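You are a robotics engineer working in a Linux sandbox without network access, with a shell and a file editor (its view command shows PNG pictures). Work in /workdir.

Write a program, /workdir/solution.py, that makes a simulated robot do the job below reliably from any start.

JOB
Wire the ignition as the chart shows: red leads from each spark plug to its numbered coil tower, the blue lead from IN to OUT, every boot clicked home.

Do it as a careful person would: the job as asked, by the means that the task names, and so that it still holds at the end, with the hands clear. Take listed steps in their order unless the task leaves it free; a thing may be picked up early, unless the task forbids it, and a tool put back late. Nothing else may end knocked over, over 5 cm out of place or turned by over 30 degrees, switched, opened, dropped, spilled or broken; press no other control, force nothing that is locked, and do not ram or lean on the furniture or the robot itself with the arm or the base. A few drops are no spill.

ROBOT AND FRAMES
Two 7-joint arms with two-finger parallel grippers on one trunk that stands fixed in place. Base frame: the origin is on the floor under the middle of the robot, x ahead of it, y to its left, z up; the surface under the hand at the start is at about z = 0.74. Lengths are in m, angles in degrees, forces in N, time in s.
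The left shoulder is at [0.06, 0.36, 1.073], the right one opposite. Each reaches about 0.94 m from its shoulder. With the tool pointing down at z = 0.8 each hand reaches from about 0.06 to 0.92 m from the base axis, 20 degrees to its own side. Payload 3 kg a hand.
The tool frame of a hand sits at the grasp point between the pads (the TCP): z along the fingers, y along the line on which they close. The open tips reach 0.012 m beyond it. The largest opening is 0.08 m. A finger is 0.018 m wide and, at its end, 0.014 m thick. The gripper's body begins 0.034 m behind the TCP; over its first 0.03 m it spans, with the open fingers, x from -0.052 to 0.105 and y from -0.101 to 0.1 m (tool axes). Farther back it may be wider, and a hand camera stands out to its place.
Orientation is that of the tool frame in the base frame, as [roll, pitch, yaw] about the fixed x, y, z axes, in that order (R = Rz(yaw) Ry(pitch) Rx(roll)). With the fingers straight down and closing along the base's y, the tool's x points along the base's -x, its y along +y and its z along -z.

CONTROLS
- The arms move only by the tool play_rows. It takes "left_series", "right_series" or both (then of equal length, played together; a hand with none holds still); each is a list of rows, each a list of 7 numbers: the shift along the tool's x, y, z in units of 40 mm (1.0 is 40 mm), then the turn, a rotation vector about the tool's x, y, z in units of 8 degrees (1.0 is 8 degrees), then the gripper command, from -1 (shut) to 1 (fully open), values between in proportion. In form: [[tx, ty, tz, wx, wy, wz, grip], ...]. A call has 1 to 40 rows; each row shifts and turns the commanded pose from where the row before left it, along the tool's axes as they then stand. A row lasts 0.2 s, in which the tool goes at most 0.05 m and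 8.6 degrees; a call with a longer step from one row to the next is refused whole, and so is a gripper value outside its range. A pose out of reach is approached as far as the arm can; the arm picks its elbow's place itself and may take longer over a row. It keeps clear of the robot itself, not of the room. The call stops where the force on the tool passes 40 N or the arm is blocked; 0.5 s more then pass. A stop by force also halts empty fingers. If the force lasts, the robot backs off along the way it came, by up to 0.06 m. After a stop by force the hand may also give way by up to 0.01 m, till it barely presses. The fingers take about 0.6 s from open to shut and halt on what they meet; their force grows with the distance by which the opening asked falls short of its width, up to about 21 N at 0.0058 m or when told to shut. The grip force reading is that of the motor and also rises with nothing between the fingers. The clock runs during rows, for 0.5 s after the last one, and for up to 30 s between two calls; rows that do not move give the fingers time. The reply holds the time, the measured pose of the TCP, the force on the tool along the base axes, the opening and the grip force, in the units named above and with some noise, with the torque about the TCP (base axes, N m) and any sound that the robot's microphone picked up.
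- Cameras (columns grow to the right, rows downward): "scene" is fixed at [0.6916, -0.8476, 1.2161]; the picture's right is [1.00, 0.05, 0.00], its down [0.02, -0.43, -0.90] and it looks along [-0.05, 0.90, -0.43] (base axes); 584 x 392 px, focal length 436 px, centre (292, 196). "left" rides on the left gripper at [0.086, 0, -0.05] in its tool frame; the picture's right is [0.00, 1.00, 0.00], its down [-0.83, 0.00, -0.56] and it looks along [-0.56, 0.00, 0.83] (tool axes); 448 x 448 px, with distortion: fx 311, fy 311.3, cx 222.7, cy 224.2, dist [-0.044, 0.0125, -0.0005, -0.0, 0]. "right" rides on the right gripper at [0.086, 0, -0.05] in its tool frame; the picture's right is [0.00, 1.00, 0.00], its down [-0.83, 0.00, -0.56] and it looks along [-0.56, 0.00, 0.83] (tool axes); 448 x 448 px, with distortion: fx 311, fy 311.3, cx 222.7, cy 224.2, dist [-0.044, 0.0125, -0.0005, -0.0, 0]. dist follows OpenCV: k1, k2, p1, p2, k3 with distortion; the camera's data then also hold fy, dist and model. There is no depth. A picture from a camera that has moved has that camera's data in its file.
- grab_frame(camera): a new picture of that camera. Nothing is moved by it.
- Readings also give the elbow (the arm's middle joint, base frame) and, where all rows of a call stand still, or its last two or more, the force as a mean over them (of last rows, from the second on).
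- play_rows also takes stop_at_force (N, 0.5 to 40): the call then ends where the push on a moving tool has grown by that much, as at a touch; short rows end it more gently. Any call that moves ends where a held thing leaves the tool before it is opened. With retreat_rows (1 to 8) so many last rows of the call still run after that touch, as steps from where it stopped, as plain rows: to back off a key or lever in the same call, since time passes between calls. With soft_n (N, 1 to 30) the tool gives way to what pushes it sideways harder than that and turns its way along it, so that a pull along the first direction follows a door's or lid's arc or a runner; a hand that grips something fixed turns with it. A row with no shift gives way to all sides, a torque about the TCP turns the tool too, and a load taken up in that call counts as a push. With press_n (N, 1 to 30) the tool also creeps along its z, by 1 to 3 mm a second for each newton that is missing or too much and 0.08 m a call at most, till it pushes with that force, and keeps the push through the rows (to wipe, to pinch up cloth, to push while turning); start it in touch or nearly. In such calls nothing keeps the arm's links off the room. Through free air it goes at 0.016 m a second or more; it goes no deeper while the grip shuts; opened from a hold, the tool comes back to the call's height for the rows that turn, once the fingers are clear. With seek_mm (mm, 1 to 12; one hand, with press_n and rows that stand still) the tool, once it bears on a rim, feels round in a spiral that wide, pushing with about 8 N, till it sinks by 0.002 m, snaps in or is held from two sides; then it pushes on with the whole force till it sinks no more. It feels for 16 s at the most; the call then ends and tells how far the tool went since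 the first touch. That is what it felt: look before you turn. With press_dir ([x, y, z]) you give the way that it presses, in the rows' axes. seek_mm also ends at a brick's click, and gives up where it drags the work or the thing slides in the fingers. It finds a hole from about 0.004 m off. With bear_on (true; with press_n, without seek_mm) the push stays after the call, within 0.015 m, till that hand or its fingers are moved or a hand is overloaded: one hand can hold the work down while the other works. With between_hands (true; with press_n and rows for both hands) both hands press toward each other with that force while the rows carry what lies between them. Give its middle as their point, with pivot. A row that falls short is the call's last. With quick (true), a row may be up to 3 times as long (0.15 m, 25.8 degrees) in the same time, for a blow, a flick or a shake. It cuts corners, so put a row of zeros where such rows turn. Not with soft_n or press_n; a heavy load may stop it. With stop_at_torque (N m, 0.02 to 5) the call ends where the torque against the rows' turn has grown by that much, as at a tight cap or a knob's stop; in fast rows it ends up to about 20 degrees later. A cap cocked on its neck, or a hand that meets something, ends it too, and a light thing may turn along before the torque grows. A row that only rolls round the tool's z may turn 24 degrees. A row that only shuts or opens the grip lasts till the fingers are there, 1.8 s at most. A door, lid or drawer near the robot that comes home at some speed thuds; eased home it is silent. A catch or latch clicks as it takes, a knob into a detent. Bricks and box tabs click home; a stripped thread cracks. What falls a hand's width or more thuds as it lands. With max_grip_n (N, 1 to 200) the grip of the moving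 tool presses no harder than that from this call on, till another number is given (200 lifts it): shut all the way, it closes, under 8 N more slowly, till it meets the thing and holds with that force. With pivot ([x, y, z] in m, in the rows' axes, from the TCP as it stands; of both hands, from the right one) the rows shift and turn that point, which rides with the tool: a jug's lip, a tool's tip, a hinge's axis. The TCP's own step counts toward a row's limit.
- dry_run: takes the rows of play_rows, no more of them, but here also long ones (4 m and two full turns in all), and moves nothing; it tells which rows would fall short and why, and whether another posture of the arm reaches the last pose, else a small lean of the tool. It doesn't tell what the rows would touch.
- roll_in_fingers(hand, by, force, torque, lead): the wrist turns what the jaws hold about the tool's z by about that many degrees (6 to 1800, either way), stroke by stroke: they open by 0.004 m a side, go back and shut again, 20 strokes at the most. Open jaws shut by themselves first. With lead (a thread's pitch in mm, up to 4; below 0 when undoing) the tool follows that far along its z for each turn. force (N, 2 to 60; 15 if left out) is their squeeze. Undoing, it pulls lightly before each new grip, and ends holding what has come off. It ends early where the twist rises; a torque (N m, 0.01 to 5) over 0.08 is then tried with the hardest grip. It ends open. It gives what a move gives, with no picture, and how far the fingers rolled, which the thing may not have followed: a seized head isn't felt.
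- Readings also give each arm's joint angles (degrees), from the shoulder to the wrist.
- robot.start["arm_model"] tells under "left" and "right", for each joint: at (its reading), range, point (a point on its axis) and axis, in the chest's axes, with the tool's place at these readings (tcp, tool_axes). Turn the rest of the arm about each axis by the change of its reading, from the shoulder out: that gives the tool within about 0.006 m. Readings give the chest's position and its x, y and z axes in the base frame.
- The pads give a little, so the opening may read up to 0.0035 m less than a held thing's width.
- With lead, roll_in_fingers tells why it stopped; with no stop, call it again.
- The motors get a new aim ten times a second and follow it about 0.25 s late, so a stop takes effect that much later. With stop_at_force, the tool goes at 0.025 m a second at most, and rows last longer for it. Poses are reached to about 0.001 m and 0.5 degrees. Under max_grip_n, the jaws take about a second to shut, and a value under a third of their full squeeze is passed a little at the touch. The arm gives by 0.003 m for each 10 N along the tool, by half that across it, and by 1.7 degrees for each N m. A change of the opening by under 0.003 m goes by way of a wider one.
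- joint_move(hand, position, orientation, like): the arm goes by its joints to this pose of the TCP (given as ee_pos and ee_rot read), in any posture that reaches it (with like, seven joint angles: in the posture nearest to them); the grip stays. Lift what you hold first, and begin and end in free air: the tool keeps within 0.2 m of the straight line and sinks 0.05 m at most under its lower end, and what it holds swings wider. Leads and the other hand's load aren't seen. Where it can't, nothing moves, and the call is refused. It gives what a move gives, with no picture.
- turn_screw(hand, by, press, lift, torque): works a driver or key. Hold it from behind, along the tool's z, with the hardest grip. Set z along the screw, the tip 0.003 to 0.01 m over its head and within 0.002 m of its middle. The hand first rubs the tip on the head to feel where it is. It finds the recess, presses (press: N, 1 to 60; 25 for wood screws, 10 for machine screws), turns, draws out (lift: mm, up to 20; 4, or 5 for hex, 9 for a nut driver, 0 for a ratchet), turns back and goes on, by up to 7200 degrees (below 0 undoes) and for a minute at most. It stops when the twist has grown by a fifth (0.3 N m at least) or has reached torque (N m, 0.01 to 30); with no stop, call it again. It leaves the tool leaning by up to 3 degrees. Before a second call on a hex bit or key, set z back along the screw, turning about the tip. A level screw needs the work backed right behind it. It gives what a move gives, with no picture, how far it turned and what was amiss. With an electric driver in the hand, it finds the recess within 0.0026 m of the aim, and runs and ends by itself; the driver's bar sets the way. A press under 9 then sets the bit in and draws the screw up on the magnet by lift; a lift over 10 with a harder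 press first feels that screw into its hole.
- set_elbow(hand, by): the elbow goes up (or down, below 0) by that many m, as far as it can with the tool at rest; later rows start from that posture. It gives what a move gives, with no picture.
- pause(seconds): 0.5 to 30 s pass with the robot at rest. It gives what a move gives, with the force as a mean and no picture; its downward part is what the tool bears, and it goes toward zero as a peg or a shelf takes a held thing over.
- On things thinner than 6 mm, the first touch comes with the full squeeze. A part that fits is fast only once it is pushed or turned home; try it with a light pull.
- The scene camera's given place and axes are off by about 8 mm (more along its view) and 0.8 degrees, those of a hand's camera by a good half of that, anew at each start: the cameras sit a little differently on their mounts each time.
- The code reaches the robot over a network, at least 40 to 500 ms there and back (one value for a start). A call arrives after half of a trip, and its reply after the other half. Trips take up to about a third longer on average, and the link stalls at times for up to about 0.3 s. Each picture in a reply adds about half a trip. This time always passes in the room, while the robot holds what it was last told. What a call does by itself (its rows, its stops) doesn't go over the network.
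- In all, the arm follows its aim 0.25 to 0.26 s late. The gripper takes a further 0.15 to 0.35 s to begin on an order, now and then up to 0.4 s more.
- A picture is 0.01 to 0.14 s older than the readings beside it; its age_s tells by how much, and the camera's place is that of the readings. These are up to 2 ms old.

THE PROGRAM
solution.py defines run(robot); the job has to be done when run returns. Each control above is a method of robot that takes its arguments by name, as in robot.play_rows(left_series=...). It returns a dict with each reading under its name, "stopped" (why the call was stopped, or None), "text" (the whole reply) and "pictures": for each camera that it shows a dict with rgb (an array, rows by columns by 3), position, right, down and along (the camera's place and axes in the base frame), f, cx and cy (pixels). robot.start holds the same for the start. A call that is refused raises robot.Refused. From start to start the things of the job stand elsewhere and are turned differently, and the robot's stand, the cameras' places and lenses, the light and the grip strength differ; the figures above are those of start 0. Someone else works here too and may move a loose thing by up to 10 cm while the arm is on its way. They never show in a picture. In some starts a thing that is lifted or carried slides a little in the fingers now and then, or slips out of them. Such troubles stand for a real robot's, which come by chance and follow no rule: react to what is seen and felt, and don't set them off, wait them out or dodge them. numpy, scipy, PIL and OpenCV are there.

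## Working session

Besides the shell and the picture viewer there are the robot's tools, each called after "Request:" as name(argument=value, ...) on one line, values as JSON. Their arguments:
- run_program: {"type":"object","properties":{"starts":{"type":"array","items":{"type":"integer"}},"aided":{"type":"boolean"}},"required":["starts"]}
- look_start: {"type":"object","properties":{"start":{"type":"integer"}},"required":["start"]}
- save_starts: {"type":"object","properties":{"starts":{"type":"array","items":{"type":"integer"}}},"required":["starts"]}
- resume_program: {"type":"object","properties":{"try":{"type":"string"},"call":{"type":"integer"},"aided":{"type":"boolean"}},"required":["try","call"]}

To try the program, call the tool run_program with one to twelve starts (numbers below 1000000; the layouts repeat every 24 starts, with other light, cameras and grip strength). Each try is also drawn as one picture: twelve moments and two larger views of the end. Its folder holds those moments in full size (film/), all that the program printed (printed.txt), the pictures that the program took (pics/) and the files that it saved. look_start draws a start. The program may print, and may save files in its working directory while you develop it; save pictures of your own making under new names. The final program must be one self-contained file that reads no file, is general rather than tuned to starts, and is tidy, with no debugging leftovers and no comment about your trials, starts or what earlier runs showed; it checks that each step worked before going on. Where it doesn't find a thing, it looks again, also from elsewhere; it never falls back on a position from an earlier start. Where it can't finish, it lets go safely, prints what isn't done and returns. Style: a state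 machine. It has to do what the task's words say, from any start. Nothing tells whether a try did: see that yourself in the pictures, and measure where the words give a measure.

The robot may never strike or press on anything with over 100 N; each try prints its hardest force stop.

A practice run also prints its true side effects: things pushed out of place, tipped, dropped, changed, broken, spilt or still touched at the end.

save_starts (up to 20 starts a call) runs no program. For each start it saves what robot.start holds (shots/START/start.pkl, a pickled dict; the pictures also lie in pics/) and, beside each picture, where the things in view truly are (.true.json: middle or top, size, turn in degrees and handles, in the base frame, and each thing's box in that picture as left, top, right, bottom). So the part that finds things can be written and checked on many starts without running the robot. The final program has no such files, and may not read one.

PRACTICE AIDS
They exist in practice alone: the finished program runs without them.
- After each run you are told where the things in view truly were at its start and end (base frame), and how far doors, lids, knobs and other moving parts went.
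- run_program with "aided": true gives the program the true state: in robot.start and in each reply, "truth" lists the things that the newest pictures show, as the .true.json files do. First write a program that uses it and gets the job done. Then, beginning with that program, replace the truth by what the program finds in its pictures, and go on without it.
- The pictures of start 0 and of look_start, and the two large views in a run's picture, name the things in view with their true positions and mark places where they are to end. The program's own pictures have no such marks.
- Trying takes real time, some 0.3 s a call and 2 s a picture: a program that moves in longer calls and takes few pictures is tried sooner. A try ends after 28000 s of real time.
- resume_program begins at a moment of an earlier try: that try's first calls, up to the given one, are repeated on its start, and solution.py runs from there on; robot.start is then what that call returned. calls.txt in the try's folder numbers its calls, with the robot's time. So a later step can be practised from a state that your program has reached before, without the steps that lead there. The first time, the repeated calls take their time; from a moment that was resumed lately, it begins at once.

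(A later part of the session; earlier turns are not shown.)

```bash
cd /workdir && cat src/d_leads.py
```

```text
# ----------------------------------------------------------------------------- seeing the leads

BOOT_HALF, BOOT_RADIUS = 0.024, 0.0087
BOOT_PROFILE = ([-0.024, -0.012, 0.024], [0.0048, BOOT_RADIUS, BOOT_RADIUS])
CABLE_RADIUS = {"red": 0.0035, "blue": 0.0025}
CABLE_LENGTH = {"red": 0.40, "blue": 0.296}
LEAD_COUNT = {"red": 4, "blue": 1}
LENGTH_SCATTER = 0.007
TRACE_STEP = 0.006
VOXEL = 0.002


@dataclass(eq=False)
class Boot:
    colour: str  # of its lead
    middle: np.ndarray
    axis: np.ndarray  # toward the mouth
    score: float = 0.0  # how well it is seen
    post: int = None

    @property
    def tail(self):
        return self.middle - BOOT_HALF * self.axis

    @property
    def yaw(self):
        return yaw_of(self.axis)

    @property
    def pitch(self):
        return np.degrees(np.arcsin(self.axis[2]))

    def spine(self):
        return self.middle + np.outer(np.linspace(-0.016, 0.018, 7), self.axis)


@dataclass(eq=False)
class Lead:
    ends: tuple
    path: np.ndarray  # from the tail of the first end to that of the second
    cost: float  # how badly that course fits the pictures

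    @property
    def colour(self):
        return self.ends[0].colour

    @property
    def loose(self):
        return [end for end in self.ends if end.post is None]

    def partner(self, boot):
        return self.ends[boot is self.ends[0]]

    def path_from(self, boot):
        return self.path if boot is self.ends[0] else self.path[::-1]

    @property
    def bend(self):
        return self.path[len(self.path) // 2]

    @property
    def yaw(self):
        """The heading from the bend to the boots."""
        return yaw_of(self.ends[0].middle + self.ends[1].middle - 2 * self.bend)

    @property
    def points(self):
        return np.vstack([self.ends[0].middle, self.path[::2], self.ends[1].middle])


def sample(image, pixels):
    flat = pixels.reshape(-1, pixels.shape[-2], 2).astype(np.float32)
    return cv2.remap(image, flat, None, cv2.INTER_LINEAR).reshape(pixels.shape[:-1] + image.shape[2:])


class Colours:
    """What each pixel of a view shows: red, blue, black rubber or ground."""

    def __init__(self, view, board):
        self.view = view
        columns, rows = np.meshgrid(*map(np.arange, view.camera.size))
        rays = view.rays(np.stack([columns, rows], -1).astype(float))
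        self.depth = np.clip((TABLE_Z - view.eye[2]) / np.minimum(rays[..., 2], -1e-3), 0.0, 2.0)
        x, y, _ = np.moveaxis(board.to_local(view.eye + rays * self.depth[..., None]), -1, 0)
        on_board = (x > -0.004) & (y > PLATE_Y[0] - 0.01 - 2 * x) & (y < PLATE_Y[1] + 0.01 + 2 * x)
        self.valid = view.camera.free_of_fingers(view.gap).astype(np.float32)
        on_table = ((x > TABLE_FRONT + 0.003) & (x < 0.25) & (y > TABLE_Y[0] + 0.004) & (y < TABLE_Y[1] - 0.004)
                    & ~on_board & (self.valid > 0))
        ground = view.rgb[on_table] if on_table.sum() > 2000 else view.rgb.reshape(-1, 3)
        balanced = cv2.GaussianBlur(view.rgb, (0, 0), 0.6) / np.percentile(ground[::7], 65, axis=0).astype(np.float32)
        r, g, b = np.moveaxis(balanced + 1e-3, -1, 0)
        red = ramp((r - np.maximum(g, b)) / (r + 0.05), 0.2, 0.55)
        blue = ramp((b - r) / (b + 0.25), 0.2, 0.5)
        span = int(np.clip(0.03 * view.camera.lens[0, 0] / (view.eye[2] - TABLE_Z), 25, 120))
        lit = np.clip(cv2.morphologyEx(r, cv2.MORPH_CLOSE, np.ones((span, span), np.uint8)), 0.45, 1.1)
        dark = ramp(r / lit, 0.72, 0.42) * (1 - red) * (1 - blue)
        glint = cv2.getStructuringElement(cv2.MORPH_ELLIPSE, (span // 10 * 2 + 1,) * 2)
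        dark = np.minimum(cv2.morphologyEx(dark, cv2.MORPH_CLOSE, glint), np.maximum(dark, ramp(b / r, 1.05, 1.2)))
        self.cable = {"red": red * self.valid, "blue": blue * self.valid}
        self.other = {"red": np.maximum(blue, dark * on_table), "blue": np.maximum(red, dark * on_table)}
        # Channels: it is a boot, it may be or hide one, it is in view.
        self.rubber = {"red": np.dstack([dark * on_table, np.clip(dark + red + blue, 0, 1), np.ones_like(r)]),
                       "blue": np.dstack([blue, np.clip(dark * on_table + red + blue, 0, 1), np.ones_like(r)])}
        for layers in self.rubber.values():
            layers *= self.valid[..., None]

    def cable_cost(self, colour):
        """Channels: how far from the middle of a cable, from 0 to 1, and the pixel's weight."""
        fine = (cv2.resize(self.cable[colour], None, fx=2, fy=2) > 0.5).astype(np.uint8)
        inward = cv2.distanceTransform(fine, cv2.DIST_L2, 5) - cv2.distanceTransform(1 - fine, cv2.DIST_L2, 5)
        metres = cv2.resize(inward, self.view.camera.size) / 2 * self.depth / self.view.camera.lens[0, 0]
        cost = ramp(CABLE_RADIUS[colour] - metres, 0.0003, 0.006)
        cost = np.minimum(cost, 1 - 0.55 * self.other[colour])
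        weight = self.valid * ramp(self.depth, 0.9, 0.3)
        return np.dstack([cost * weight, weight])


class Volume:
    """The weighted mean, over views, of a picture's value at each place over the table."""

    def __init__(self, board, views, images, unseen, height):
        self.board = board
        self.corner = np.array([TABLE_FRONT - 0.16, TABLE_Y[0] - 0.04, TABLE_Z - 0.024])
        size = (int(-self.corner[0] / VOXEL) + 10, int((TABLE_Y[1] - TABLE_Y[0] + 0.08) / VOXEL))
        ahead, left, _ = board.axes.T * VOXEL
        layers = []
        for level in range(int((height + 0.024) / VOXEL)):
            origin = board.to_base(self.corner + UP * VOXEL * level)
            total = sum(view.on_plane(image, origin, ahead, left, size) for view, image in zip(views, images))
            layers.append((total[..., 0] + 0.15 * unseen) / (total[..., 1] + 0.15))
        self.values, self.unseen = np.array(layers), unseen

    def at(self, points):
        index = (self.board.to_local(points) - self.corner) / VOXEL
        return ndimage.map_coordinates(self.values, index.T[::-1], order=1, cval=self.unseen)

    def point(self, index):
        return self.board.to_base(self.corner + index[..., ::-1] * VOXEL)


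def boot_scores(shots, colour, middles, axes):
    """How well boots at these places and along these axes explain the pictures; about 1 at best."""
    stations = np.linspace(-0.021, 0.021, 8)
    radii = np.interp(stations, *BOOT_PROFILE)[:, None]
    axes, middles = axes[:, None], middles[:, None]
    spine = middles + axes * stations[:, None]
    stub = middles - axes * np.array([0.028, 0.032, 0.036])[:, None]
    total, weight = 0.0, 0.25
    for shot in shots:
        view = shot.view
        sight = unit(middles - view.eye)
        across = unit(np.cross(axes, sight))
        onward = np.cross(sight, across)
        rim = unit(onward - axes * (onward * axes).sum(-1, keepdims=True))
        arc = np.radians([-50.0, -17.0, 17.0, 50.0])[:, None]
        lip = middles + axes * BOOT_HALF + (rim * np.cos(arc) + across * np.sin(arc)) * (BOOT_RADIUS - 0.0005)
        outline = np.concatenate([spine + across * radii, spine - across * radii, lip], axis=1)
        outward = np.concatenate([across.repeat(8, 1), -across.repeat(8, 1), onward.repeat(4, 1)], axis=1)
        inner = sample(shot.rubber[colour], view.pixels(np.concatenate([outline - 0.0018 * outward, spine], 1)))
        outer = sample(shot.rubber[colour], view.pixels(outline + 0.0018 * outward))
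        cable = sample(shot.cable[colour], view.pixels(stub)).mean(axis=1)
        body = (inner[..., 0] + inner[..., 1] - inner[..., 2]).mean(axis=1) - 0.7 * outer[..., 0].mean(axis=1)
        total = total + 0.8 * body + 0.3 * cable
        weight = weight + inner[..., 2].mean(axis=1)
    return total / weight + np.zeros(len(middles))


def search_boot(shots, boot, spread, rounds):
    """A narrowing random search round a boot; spread is for x, y, z, yaw and pitch."""
    random = np.random.default_rng(0)
    best, scatter = np.array([*boot.middle, boot.yaw, boot.pitch]), np.diag(np.square(spread))
    for _ in range(rounds):
        trials = random.multivariate_normal(best, scatter, 80)
        trials[0] = best
        floor = TABLE_Z + BOOT_RADIUS + 0.016 * np.abs(np.sin(np.radians(trials[:, 4])))
        trials[:, 2] = np.maximum(trials[:, 2], floor)
        scores = boot_scores(shots, boot.colour, trials[:, :3], heading(trials[:, 3], trials[:, 4]))
        top = np.argsort(-scores)[:10]
        scatter = 0.2 * scatter + 0.8 * (trials[top] - best).T @ (trials[top] - best) / len(top)
        best = trials[top[:5]].mean(axis=0)
    return Boot(boot.colour, best[:3], heading(best[3], best[4]), float(scores[top[:5]].mean()))


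def refine_boot(shots, boot):
    """The best fit near a boot: flat on the table, unless a raised one fits clearly better."""
    shots = [shot for shot in shots if sample(shot.valid, shot.view.pixels(boot.spine())).any()]
    lying = Boot(boot.colour, np.array([*boot.middle[:2], TABLE_Z + BOOT_RADIUS]), heading(boot.yaw))
    lying = search_boot(shots, lying, [0.004, 0.004, 0.0, 12.0, 0.0], 7)
    if lying.score > 0.88:
        return lying
    raised = search_boot(shots, boot, [0.004, 0.004, 0.005, 12.0, 14.0], 12)
    return raised if raised.score > lying.score + 0.05 else lying


def find_boots(board, shots, colour, seated):
    """The loose boots of one colour of lead."""
    images = []
    for shot in shots:
        core = cv2.blur(shot.rubber[colour], (7, 7))
        images.append(np.dstack([core[..., 0] + core[..., 1] - core[..., 2], core[..., 2]]))
    volume = Volume(board, [shot.view for shot in shots], images, -1.0, 0.10)
    values = volume.values[::2, ::2, ::2]
    peaks = np.argwhere((values == ndimage.maximum_filter(values, 5)) & (values > 0.3))
    peaks = peaks[np.argsort(-values[tuple(peaks.T)])]
    yaws, pitches, slides = (grid.ravel() for grid in np.meshgrid(
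        np.arange(0, 360, 15), [-55, -25, 0, 25], [-0.016, -0.008, 0.0, 0.008]))
    axes = heading(yaws, pitches)
    found, tried = [], []
    for point in volume.point(2 * peaks):
        point[2] = max(point[2], TABLE_Z + BOOT_RADIUS)
        taken = [boot.spine() for boot in found + seated if boot.score > 0.7] + tried
        if board.to_local(point)[0] > -0.006 or any(np.linalg.norm(t - point, axis=1).min() < 0.011 for t in taken):
            continue
        tried.append(point[None])
        middles = point + axes * slides[:, None]
        first = np.argmax(boot_scores(shots, colour, middles, axes))
        found.append(refine_boot(shots, Boot(colour, middles[first], axes[first])))
        if len(tried) >= 40:
            break
    boots = []
    for boot in sorted(found, key=lambda b: -b.score):
        apart = all(np.sort(cKDTree(other.spine()).query(boot.spine())[0])[2] > 0.012 for other in boots + seated)
        if boot.score > 0.42 and apart:
            boots.append(boot)
    return boots


class Trails:
    """The likely courses of the cable that leaves a boot, grown step by step to its whole length."""

    def __init__(self, volume, boot):
        self.boot = boot
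        self.steps = round(CABLE_LENGTH[boot.colour] / TRACE_STEP)
        turns = np.concatenate([size * np.exp(2j * np.pi * np.arange(count) / count)
                                for size, count in ((0.0, 1), (0.07, 4), (0.16, 8), (0.29, 8), (0.45, 12))])
        points, ways, costs = boot.tail[None], -boot.axis[None], np.zeros(1)
        self.layers = [(points, ways, costs, np.zeros(1, int))]
        for _ in range(self.steps + 3):
            level = unit(np.cross(UP + 1e-3, ways))
            options = unit(ways[:, None] + level[:, None] * turns.real[:, None]
                           + np.cross(ways, level)[:, None] * turns.imag[:, None])
            reached = (points[:, None] + TRACE_STEP * options).reshape(-1, 3)
            hanging = reached[:, 2] < TABLE_Z - 0.018
            over_table = (volume.board.to_local(reached)[:, 0] > TABLE_FRONT) & (reached[:, 2] > TABLE_Z - 0.008)
            reached[over_table, 2] = np.maximum(reached[over_table, 2], TABLE_Z + CABLE_RADIUS[boot.colour])
            misfit = np.where(hanging, 0.3, volume.at(reached))
            totals = (costs[:, None] + 3.0 * np.abs(turns) ** 2).ravel() + misfit
            rank = totals + 10.0 * np.maximum(misfit - 0.5, 0.0)
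            keep = np.flatnonzero((rank < rank.min() + 14.0) & (misfit < max(0.8, misfit.min() + 0.1)))
            keep = keep[np.argsort(rank[keep])]
            options = unit(reached[keep] - points[keep // len(turns)])
            chosen = first_in_cells(np.hstack([reached[keep] / 0.004, options / 0.25]), 1)
            chosen = chosen[first_in_cells(np.hstack([reached[keep][chosen] / 0.016, options[chosen] / 0.5]), 3)][:450]
            keep = keep[chosen]
            points, ways, costs = reached[keep], options[chosen], totals[keep]
            self.layers.append((points, ways, costs, keep // len(turns)))

    def path(self, step, index):
        points = []
        for layer in self.layers[step::-1]:
            points.append(layer[0][index])
            index = layer[3][index]
        return np.array(points[::-1])

    def meeting(self, other, reach):
        """The best lead of the right length that joins these trails to another boot's."""
        best = (np.inf,)
        for step, extra in product(range(4, self.steps - 3, 5), range(-3, 4)):
            points, ways, costs, _ = self.layers[step]
            far_step = self.steps - step + extra
            far_points, far_ways, far_costs, _ = other.layers[far_step]
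            gaps, nearest = cKDTree(np.hstack([far_points / 0.005, -far_ways / 0.45])).query(
                np.hstack([points / 0.005, ways / 0.45]), k=4, distance_upper_bound=reach)
            totals = costs[:, None] + np.append(far_costs, 0.0)[nearest] + gaps ** 2
            totals += (extra * TRACE_STEP / LENGTH_SCATTER) ** 2
            index = np.unravel_index(np.argmin(totals), totals.shape)
            best = min(best, (totals[index], step, index[0], far_step, nearest[index]))
        if np.isinf(best[0]):
            return []
        path = np.vstack([self.path(*best[1:3]), other.path(*best[3:])[-2::-1]])
        return [Lead((self.boot, other.boot), path, float(best[0]))]

    def loose_ends(self):
        """Leads whose second boot isn't seen."""
        points, ways, costs, _ = self.layers[self.steps]
        return [Lead((self.boot, Boot(self.boot.colour, points[k] + BOOT_HALF * ways[k], ways[k])),
                     self.path(self.steps, k), float(costs[k]) + 9.0) for k in first_in_cells(points / 0.04, 1)[:4]]


def first_in_cells(coordinates, count):
    """Indices, in order, of the first so many rows that fall into each unit cell."""
    keys = np.floor(coordinates).astype(np.int64) @ (1021 ** np.arange(coordinates.shape[1]))
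    order = np.argsort(keys, kind="stable")
    rank = np.arange(len(keys)) - np.searchsorted(keys[order], keys[order])
    return np.sort(order[rank < count])


def pair_up(candidates, count, seated):
    """The best set of leads that share no boot and take in all the seated ones."""
    trees = [cKDTree(lead.path) for lead in candidates]
    clash = np.zeros((len(candidates),) * 2)
    for (i, a), (k, b) in combinations(enumerate(candidates), 2):
        shared = ramp(trees[i].query(b.path)[0], 0.0055, 0.0035).sum()
        clash[i, k] = np.inf if set(a.ends) & set(b.ends) else 0.5 * shared
    sets, answers = [(0.0, ())], []
    for missing in reversed(range(count)):
        sets = [(cost + candidates[k].cost + clash[list(chosen), k].sum(), chosen + (k,)) for cost, chosen in sets
                for k in range(chosen[-1] + 1 if chosen else 0, len(candidates))]
        sets = sorted(s for s in sets if np.isfinite(s[0]))[:3000]
        answers += [(cost + 33 * missing, chosen) for cost, chosen in sets]
    for _, chosen in sorted(answers):
        if set(seated) <= {end for k in chosen for end in candidates[k].ends}:
            return [candidates[k] for k in chosen]
    return []


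def seated_boot(board, post):
    return Boot("red" if post < IN else "blue", board.before_post(post, HOME), heading(board.yaw), 1.0, post)


def is_filled(board, shots, post):
    """Whether a cable of the right colour leaves the place where a seated boot ends."""
    boot = seated_boot(board, post)
    stub = boot.tail - np.outer([0.005, 0.008, 0.011], boot.axis)
    cable, seen = sum(sample(np.dstack([shot.cable[boot.colour], shot.valid]), shot.view.pixels(stub)).sum(axis=0)
                      for shot in shots)
    return cable > 0.65 * seen


def find_leads(board, shots, colour, filled):
    """The leads of one colour, given the posts that have a boot on them."""
    seated = [boot for boot in (seated_boot(board, post) for post in sorted(filled)) if boot.colour == colour]
    boots = seated + find_boots(board, shots, colour, seated)[:2 * LEAD_COUNT[colour] + 2 - len(seated)]
    volume = Volume(board, [shot.view for shot in shots], [shot.cable_cost(colour) for shot in shots], 0.6, 0.17)
    trails = [Trails(volume, boot) for boot in boots]
    candidates = [lead for trail in trails for lead in trail.loose_ends()]
    for a, b in combinations(trails, 2):
        if b.boot.post is None:
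            candidates += a.meeting(b, 3.0)
        elif b.boot.post == board.mate(a.boot.post):
            candidates += [replace(lead, cost=min(lead.cost, 22.0)) for lead in a.meeting(b, np.inf)]
    return pair_up(sorted(candidates, key=lambda lead: lead.cost), LEAD_COUNT[colour], seated)


def boot_in_fingers(shot, tcp, axes, expected):
    """A held boot, in the tool's frame, from a picture taken along the line on which the fingers close."""
    pixel, corner = 0.0005, np.array([-0.052, 0.0, -0.046])
    grid = (tcp + axes @ corner, axes[:, 0] * pixel, axes[:, 2] * pixel, (209, 209))
    layers = shot.view.on_plane(shot.rubber[expected.colour], *grid)
    x, z = np.meshgrid(corner[0] + pixel * np.arange(209), corner[2] + pixel * np.arange(209))
    open_view = (((np.abs(x) > 0.0115) | (z > 0.018)) & (z > -0.022)).astype(np.float32)
    evidence = (layers[..., 0] + layers[..., 1] - layers[..., 2]) * open_view
    u, v = np.meshgrid(*[pixel * np.arange(-64, 65)] * 2)
    middles = np.dstack([x, 0 * x, z])[64:-64, 64:-64]
    strayed = np.linalg.norm(middles - expected.middle, axis=-1)
    fits = []
    for turn in range(-60, 61):
        axis = Rotation.from_euler("y", turn, degrees=True).apply(expected.axis)
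        along, across = u * axis[0] + v * axis[2], u * axis[2] - v * axis[0]
        inward = np.minimum(BOOT_HALF - np.abs(along), np.interp(along, *BOOT_PROFILE) - np.abs(across))
        shape = ramp(inward, -pixel, pixel)
        stencil = shape - 0.5 * (1 - shape) * ramp(inward, -0.004, -0.003)
        match, most = (cv2.matchTemplate(*pair, cv2.TM_CCORR) for pair in ((evidence, stencil), (open_view, abs(stencil))))
        scores = match / most - 5.0 * strayed - 0.001 * abs(turn)
        best = np.unravel_index(np.argmax(scores), scores.shape)
        fits.append(Boot(expected.colour, middles[best], axis, float(scores[best])))
    return max(fits, key=lambda boot: boot.score)


def cable_shift(shot, lead, pose):
    """How far to the side of its traced course the cable lies at a grasp, and whether it is seen there at all."""
    piece = lead.path[np.linalg.norm(lead.path - pose[:3], axis=1) < 0.016]
    shifts = np.outer(np.linspace(-0.009, 0.009, 37), heading(pose[3] + 90))
    cover = sample(shot.cable[lead.colour], shot.view.pixels(piece + shifts[:, None])).mean(axis=1)
    return cover ** 2 @ shifts / (cover @ cover + 1e-6), cover.max() > 0.7
```

```bash
cd /workdir && cat ed.py off.py vm.py brief.sh t_plan.py t_carry.py t_ready.py src/x_apex.py src/x_hook.py; ls runs | tail -40
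```

```text
def sub(f,a,b,n=1):
    f='/workdir/src/'+f; s=open(f).read(); assert s.count(a)>=1,(f,a); open(f,'w').write(s.replace(a,b) if n==0 else s.replace(a,b,n))
def between(f,a,b,new):
    f='/workdir/src/'+f; s=open(f).read(); i=s.index(a); k=s.index(b,i) if b else len(s); open(f,'w').write(s[:i]+new+s[k:])
"""offline helpers"""
import pickle,glob,sys,time,types
src=''.join(open(f).read() for f in sorted(glob.glob('/workdir/src/[a-w]_*.py')))
open('/workdir/v/sol.py','w').write(src); sys.path.insert(0,'/workdir/v')
import sol
from sol import *
from vl import mont
np.set_printoptions(precision=4,suppress=True,linewidth=200)
def dec(p): return dict(p,rgb=cv2.imdecode(np.frombuffer(p['rgb'],np.uint8),1)[...,::-1])
class Log:
    def __init__(s,run):
        s.L=pickle.load(open((run if '/' in run else '/workdir/runs/'+run)+'/log.pkl','rb')); s.cams={}; s.groups=[]; r=None; s.board=None
        cur=None
        for i,(name,k,d) in enumerate(s.L):
            if name=='mark':
                cur=types.SimpleNamespace(tag=k,data=d,shots=[],truth={},i=i,t=r['t'],call=sum(1 for e in s.L[1:i] if e[0]!='mark')); s.groups.append(cur)
                if k=='calibrated':
                    s.board=Board(*d['board'])
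                    for h in HANDS: s.cams[h].correct(d[h])
                continue
            if 'left_ee_pos' in d: r=d
            for h in HANDS:
                if h in d['pictures']:
                    R=Rotation.from_euler('xyz',r[h+'_ee_rot'],degrees=True).as_matrix()
                    if h not in s.cams: s.cams[h]=Camera(dec(d['pictures'][h]),R)
                    if cur: cur.shots.append((h,d['pictures'][h],np.array(r[h+'_ee_pos']),R,r[h+'_finger_gap']))
            if cur and d.get('truth') and d['pictures']:
                for t in d['truth']:
                    if 'boot' in t['name']:
                        for k2 in [k2 for k2 in cur.truth if np.linalg.norm(np.subtract(k2,t['centre']))<0.004]: del cur.truth[k2]
                        cur.truth[tuple(t['centre'])]=t
    def views(s,g): return [View(s.cams[h],dec(p)['rgb'],t,R,gap) for h,p,t,R,gap in g.shots]
    def tagged(s,tag): return [g for g in s.groups if g.tag==tag]
def cal7(run):
    L=Log(run); vl=L.views(L.tagged('calleft')[0]); vr=L.views(L.tagged('calright')[0])
    b=board_from_rows(find_row(vl[0],PLUGS),find_row(vr[0],TOWERS))
    L.calviews=vl+vr+L.views(L.tagged('survey')[0])
    ok=calibrate(b,[L.cams[h] for h in HANDS],L.calviews); L.board=b
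    return L,ok
def load7(run):
    L=Log(run); x,y,yaw,t,c=pickle.load(open(run+'/cal.pkl','rb')); L.board=Board(x,y,yaw,t)
    for h,k in zip(HANDS,c): L.cams[h].correct(k)
    return L
def mosaic(V,board,leads=(),s=1e-3,label=''):
    o=np.array([0.85,board.y+0.36,0.745]); grid=(o,-heading(90)*s,-heading(0)*s,(int(1.2/s),int(0.42/s)))
    T=0;W=1e-9
    for v in V:
        j,i=np.meshgrid(np.arange(grid[3][0]),np.arange(grid[3][1])); d=np.hypot(o[0]-i*s-v.eye[0],o[1]-j*s-v.eye[1])
        w=(v.on_plane(v.camera.free_of_fingers(v.gap).astype(np.float32),*grid)>0.99)*np.exp(-d/0.02)*1e9
        T=T+v.on_plane(v.rgb,*grid)*w[...,None]; W=W+w[...,None]
    im=np.ascontiguousarray((T/W).astype(np.uint8))
    px=lambda P:np.round(np.stack([(o[1]-P[...,1])/s,(o[0]-P[...,0])/s],-1)).astype(np.int32)
    for k,l in enumerate(leads):
        c=[(0,255,0),(0,255,255),(255,255,0),(255,0,255),(255,255,255)][k%5]
        cv2.polylines(im,[px(l.path)],False,c,1)
        for e in l.ends: cv2.arrowedLine(im,tuple(map(int,px(e.tail))),tuple(map(int,px(e.middle+e.axis*0.024))),c if e.score else (255,128,0),1,tipLength=0.25)
    cv2.putText(im,label,(5,im.shape[0]-8),0,0.6,(255,255,0),2)
    return im
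def err(boot,truth):
    if not truth: return ''
    t=min(truth.values(),key=lambda t:np.linalg.norm(boot.middle-t['centre']))
    return '%s %.0f %.0f'%(np.round((boot.middle-t['centre'])*1e3,1),wrap(boot.yaw-t['yaw']-90),boot.pitch-(t['tilt']-90))
def fmt(p): return '(%.3f %.3f %.3f y%.0f t%.0f)'%tuple(p[:5])
def descr(m):
    if m is None: return 'None'
    return '%s %s %s %s op%.0f c%.1f -> %s h%.2f'%(m.hand,m.lead.colour,'PLUG%d'%m.post if m.post is not None else 'lay' if m.boot else 'drag',fmt(m.pose),m.opening*1e3,m.cost,fmt(m.goal),m.height)
def draw_move(im,board,pose,goal,hand,s=1e-3):
    o=np.array([0.85,board.y+0.36]); px=lambda P:(int((o[1]-P[1])/s),int((o[0]-P[0])/s))
    c=(0,0,0) if hand=='left' else (120,0,160)
    cv2.arrowedLine(im,px(pose),px(goal),c,1,tipLength=0.05)
    for p in (pose,goal):
        a=heading(p[3]+90)*0.02; cv2.line(im,px(p[:3]-a),px(p[:3]+a),c,2); cv2.line(im,px(p),px(p[:3]-heading(p[3])*0.02),c,2)
def calls(L,a,b,hand,joints=False):
    for i,(n,k,d) in enumerate(L.L[a:b],a):
        if n!='mark' and hand+'_ee_pos' in d: print('#%d'%sum(e[0]!='mark' for e in L.L[1:i+1]),n[:5],len(k.get(hand+'_series',[])),d['t'],d[hand+'_ee_pos'],d[hand+'_ft_force'],d[hand+'_finger_gap'],np.round(d[hand+'_joint angles']) if joints else '',(d['stopped'] or '')[:70],d.get('heard') or '',[e[:130] for e in d['extra'] if e and not e.startswith(('stopped','heard'))] or '')
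def draw_shape(im,board,P,s,c=(0,90,255)):
    q=np.round(np.stack([(board.y+0.36-P.imag)/s,(0.85-P.real)/s],-1)).astype(np.int32)
    for p in q: cv2.circle(im,tuple(map(int,p)),1,c,-1)
    cv2.polylines(im,[q[:2],q[-2:]],False,c,1)
"""vm.py run i j k run i ...: chosen survey mosaics"""
from vs import *
ims=[]
for a in sys.argv[1:]:
    if '_' in a: L=Log(a); S=surveys(L); run=a.split('start')[1]; continue
    r=[int(x) for x in a.split('-')]
    for i in range(r[0],min(r[-1]+1,len(S))):
        s=S[i]; sc=0.0025
        im=mosaic(L.views(s.g),L.board,s.leads,s=sc,label='%s:%d %s'%(run,i,s.move['kind'] if s.move else ''))
        if s.move: draw_move(im,L.board,s.move['pose'],s.move['goal'],s.move['hand'],s=sc)
        if s.move and s.move.get('pred') is not None: draw_shape(im,L.board,s.move['pred'],sc)
        ims.append(im)
mont(ims,3,'v/a.png')
#!/bin/bash
# brief.sh RUN...: moves and troubles
for r in "$@"; do echo "== $r"; grep -E "^S|^>|again|back|NO MOVE|REFUSED|thud|pop|END|tug|behind|Trace|Error" runs/$r/say.txt | sed -E 's/^(S[0-9]+) t=[0-9]+ /\1 /; s/ 0\.7[0-9]+ y/ y/g; s/0\.([0-9])/.\1/g; s/ op[0-9]+//; s/r\[P[0-9],P[0-9]\]c[0-9]+ //g; s/(PLUG[0-9].*) -> .*/\1/' | awk '/^S[0-9]/{printf "\n"} {printf "%s ", $0}'; echo; done
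"""t_plan.py RUN i j-k RUN ...: plan anew on logged leads"""
from vs import *
exec(open('src/dev.py').read().split('def MOVE')[1].split('def HELD')[0].join(['def MOVE','']))
ims=[]
for a in sys.argv[1:]:
    if '_' in a: L=Log(a); S=surveys(L); run=a.split('start')[1]; continue
    r=[int(x) for x in a.split('-')]
    for i in range(r[0],min(r[-1]+1,len(S))):
        s=S[i]; sc=0.0025; t=time.time()
        m=Planner(L.board,s.leads,[],[]).next_move(True); print('%s:%d %.1fs'%(run,i,time.time()-t),end=' '); m=MOVE(m)
        im=mosaic(L.views(s.g),L.board,s.leads,s=sc,label='%s:%d %s'%(run,i,m['kind'] if m else ''))
        if m: draw_move(im,L.board,m['pose'],m['goal'],m['hand'],s=sc)
        if m and m.get('pred') is not None: draw_shape(im,L.board,m['pred'],sc)
        ims.append(im)
mont(ims,3,'v/a.png')
"""t_carry.py RUNPREFIX: how carried leads landed"""
from vs import *
ims=[]
for run in sorted(glob.glob('runs/%s*'%sys.argv[1])):
    L=Log(run); S=surveys(L)
    for i,(s,n) in enumerate(zip(S,S[1:])):
        m=s.move
        if not m or 'carry' not in m['kind']: continue
        a=min(s.leads,key=lambda l:cKDTree(l.path).query(m['pose'][:3])[0]); c=[l for l in n.leads if len(l.loose)==2 and l.colour==a.colour]
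        if not c: continue
        b=min(c,key=lambda l:np.linalg.norm(l.bend-m['goal'][:3]))
        k=cKDTree(a.path).query(m['pose'][:3])[1]-len(a.path)//2; yaw=float(m['kind'][5:])
        R=Rotation.from_euler('z',m['goal'][3]-m['pose'][3],degrees=True)
        pred=R.apply(a.points-m['pose'][:3])+m['goal'][:3]
        im=np.full((170,170,3),255,np.uint8); o=m['goal'][:3]+0.1*heading(yaw)
        px=lambda P:np.round(np.stack([85+(o[1]-P[...,1])/.002,85+(o[0]-P[...,0])/.002],-1)).astype(np.int32)
        im[max(px(L.board.to_base([TABLE_FRONT,0,0]))[1],0):]=200
        for l in n.leads: cv2.polylines(im,[px(l.points)],False,(170,170,170),1)
        cv2.line(im,tuple(map(int,px(m['goal']))),tuple(map(int,px(m['goal'][:3]+0.29*heading(yaw)))),(0,200,0),1)
        cv2.polylines(im,[px(pred)],False,(0,0,255),1); cv2.polylines(im,[px(b.points)],False,(255,0,0),2)
        cv2.putText(im,'%s:%d k%d'%(run.split('start')[1],i,k),(2,12),0,0.42,(0,0,0),1); im[0]=0; im[:,0]=0
        ims.append(im)
mont(ims,9,'v/a.png')
"""t_ready.py RUNPREFIX: terms of the ready test after each staging"""
from vs import *
for run in sorted(glob.glob('runs/%s*'%sys.argv[1])):
    L=Log(run); S=surveys(L); B=L.board
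    for i,(s,n) in enumerate(zip(S,S[1:])):
        m=s.move
        if not m or 'carry' not in m['kind'] or not n.move: continue
        c=[l for l in n.leads if len(l.loose)==2 and np.linalg.norm(l.bend-m['goal'][:3])<0.06]
        if not c or not -0.6<B.to_local(c[0].bend)[1]<0.03: continue
        if 'PLUG' in n.move['kind'] and len(sys.argv)<3: continue
        l=c[0]; P=Planner(B,n.leads,[],[]); taken={e.post for k in n.leads for e in k.ends}
        pair=next(p for p in ([(8,9)] if l.colour=='blue' else [(2,7),(1,6),(0,4),(3,5)]) if not taken&set(p)); post=pair[int(l.yaw>0)]; side=P.side_of_mate(post)
        F,K=sorted(l.ends,key=lambda e:e.middle[0]); mv=P.plug_move(l,K,post)
        print(run[5:],i+1,n.move['kind'],'post',post,'yaw %.0f'%l.yaw,*['%s d%.0f lat%.0f y%.0f p%.0f gap%.0f'%(k,P.margins(e.middle)*1e3,side*(B.to_local(e.middle)[1]-POST_Y[post])*1e3,e.yaw,e.pitch,gaps(e.middle,P.wiring)*1e3) for k,e in zip('FK',(F,K))],mv and round(float(mv.cost),1), len(P.boot_grasps(l,K,HANDS)))

def run(robot):
    job = Job(robot); rig = job.rig
    job.find_board(); job.survey()
    lead = min((l for l in job.leads if l.colour == 'red'), key=lambda l: np.linalg.norm(l.path.mean(0)[:2] - (0.62, -0.05)))
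    P = Planner(job.board, job.leads, [], [])
    m = job.move = cheapest(g for k in (0, 1, -1) for g in P.cable_grasps(lead, len(lead.path) // 2 + k) if g.hand == 'right' and abs(g.pose[3]) < 90)
    job.approach(); h = m.hand; across = wrap(m.pose[3] - lead.yaw)
    def boots(d, want):
        rig.picture('scene'); T = sorted([t for t in REC.truth if 'black' in t['name']], key=lambda t: np.linalg.norm((want - t['centre']) * [0.5, 1, 3]))[:2]
        return sorted([np.round([(t['centre'] - rig.tcp(h)) @ heading(d) * 1e3, (t['centre'] - rig.tcp(h)) @ heading(d + 90) * 1e3]).astype(int).tolist() for t in T], key=lambda a: a[1])
    pose = m.pose
    for n in range(12):
        force = (200, 6, 3)[n // 2 % 3]; d = (-90, 90)[n % 2]
        rig.opening[h] = 0.02; rig.move(h, pose, step=0.005, rest=1, stop_at_force=6)
        rig.opening[h] = 0.0; rig.note(robot.play_rows(right_series=rig.rows(h, [rig.aim[h]] * 3), max_grip_n=force))
        goal = pose_at([0.62, job.board.y + (-0.12, -0.38)[n % 2], 0.754], (d + across + 90) % 360 - 90, 0)
        over, *down = trailing_route(goal, d, leg_length('red'))
        rig.move(h, lifted(pose, over[2]), over, step=0.025, eased=True)
        sw = [boots(d, rig.tcp(h) - 0.21 * UP)[0][0] for _ in range(3)]
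        rig.move(h, *down, shifted(goal, 0.02 * UP), step=0.012, eased=True)
        rig.move(h, goal, step=0.005, stop_at_force=4); g = rig.gap(h)
        rig.set_opening(h, 0.011, 0.03); rig.move(h, shifted(goal, 0.03 * UP), step=0.012); rig.move(h, shifted(goal, 0.2 * UP))
        print('RES', force, d, 'swing', sw, 'gap', g, *boots(d, goal[:3] + 0.2 * heading(d)))
        pose = shifted(goal, -0.002 * UP); rig.move(h, shifted(goal, 0.03 * UP))
    print('ok')

def run(robot):
    rig = Rig(robot); h = min(HANDS, key=rig.gap); o = OTHER[h]; rig.opening[h] = 0.0
    def boots(d=75):
        rig.picture('scene'); T = sorted([t for t in REC.truth if 'boot' in t['name'] and t['centre'][2] > 0.76], key=lambda t: np.linalg.norm((rig.tcp(h) - t['centre'])[:2]))[:2]
        _bi.print(rig.reading['t'], *sorted([np.round([(t['centre'] - rig.tcp(h)) @ heading(d) * 1e3, (t['centre'] - rig.tcp(h)) @ heading(d + 90) * 1e3, (t['centre'][2] - TABLE_Z) * 1e3, t['tilt'] - 90]) for t in T], key=lambda a: a[1]))
    for k in range(8):
        boots()
    for k in range(3):
        rig.wait(2.0); boots(); boots(); boots()
    print('ok')
007_start15
007_start4
007_start8
008_start0
008_start15
008_start4
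008_start8
009_start0
010_start0
010_start15
010_start4
010_start8
011_start11
011_start13
011_start15
011_start19
011_start2
011_start4
011_start6
011_start8
012_start13
012_start15
012_start2
013_start0
013_start11
013_start13
013_start15
013_start19
013_start3
013_start5
013_start8
014_start11
015_start11
016_start19
016_start4
016_start5
016_start6
017_start19
017_start4
017_start6
```

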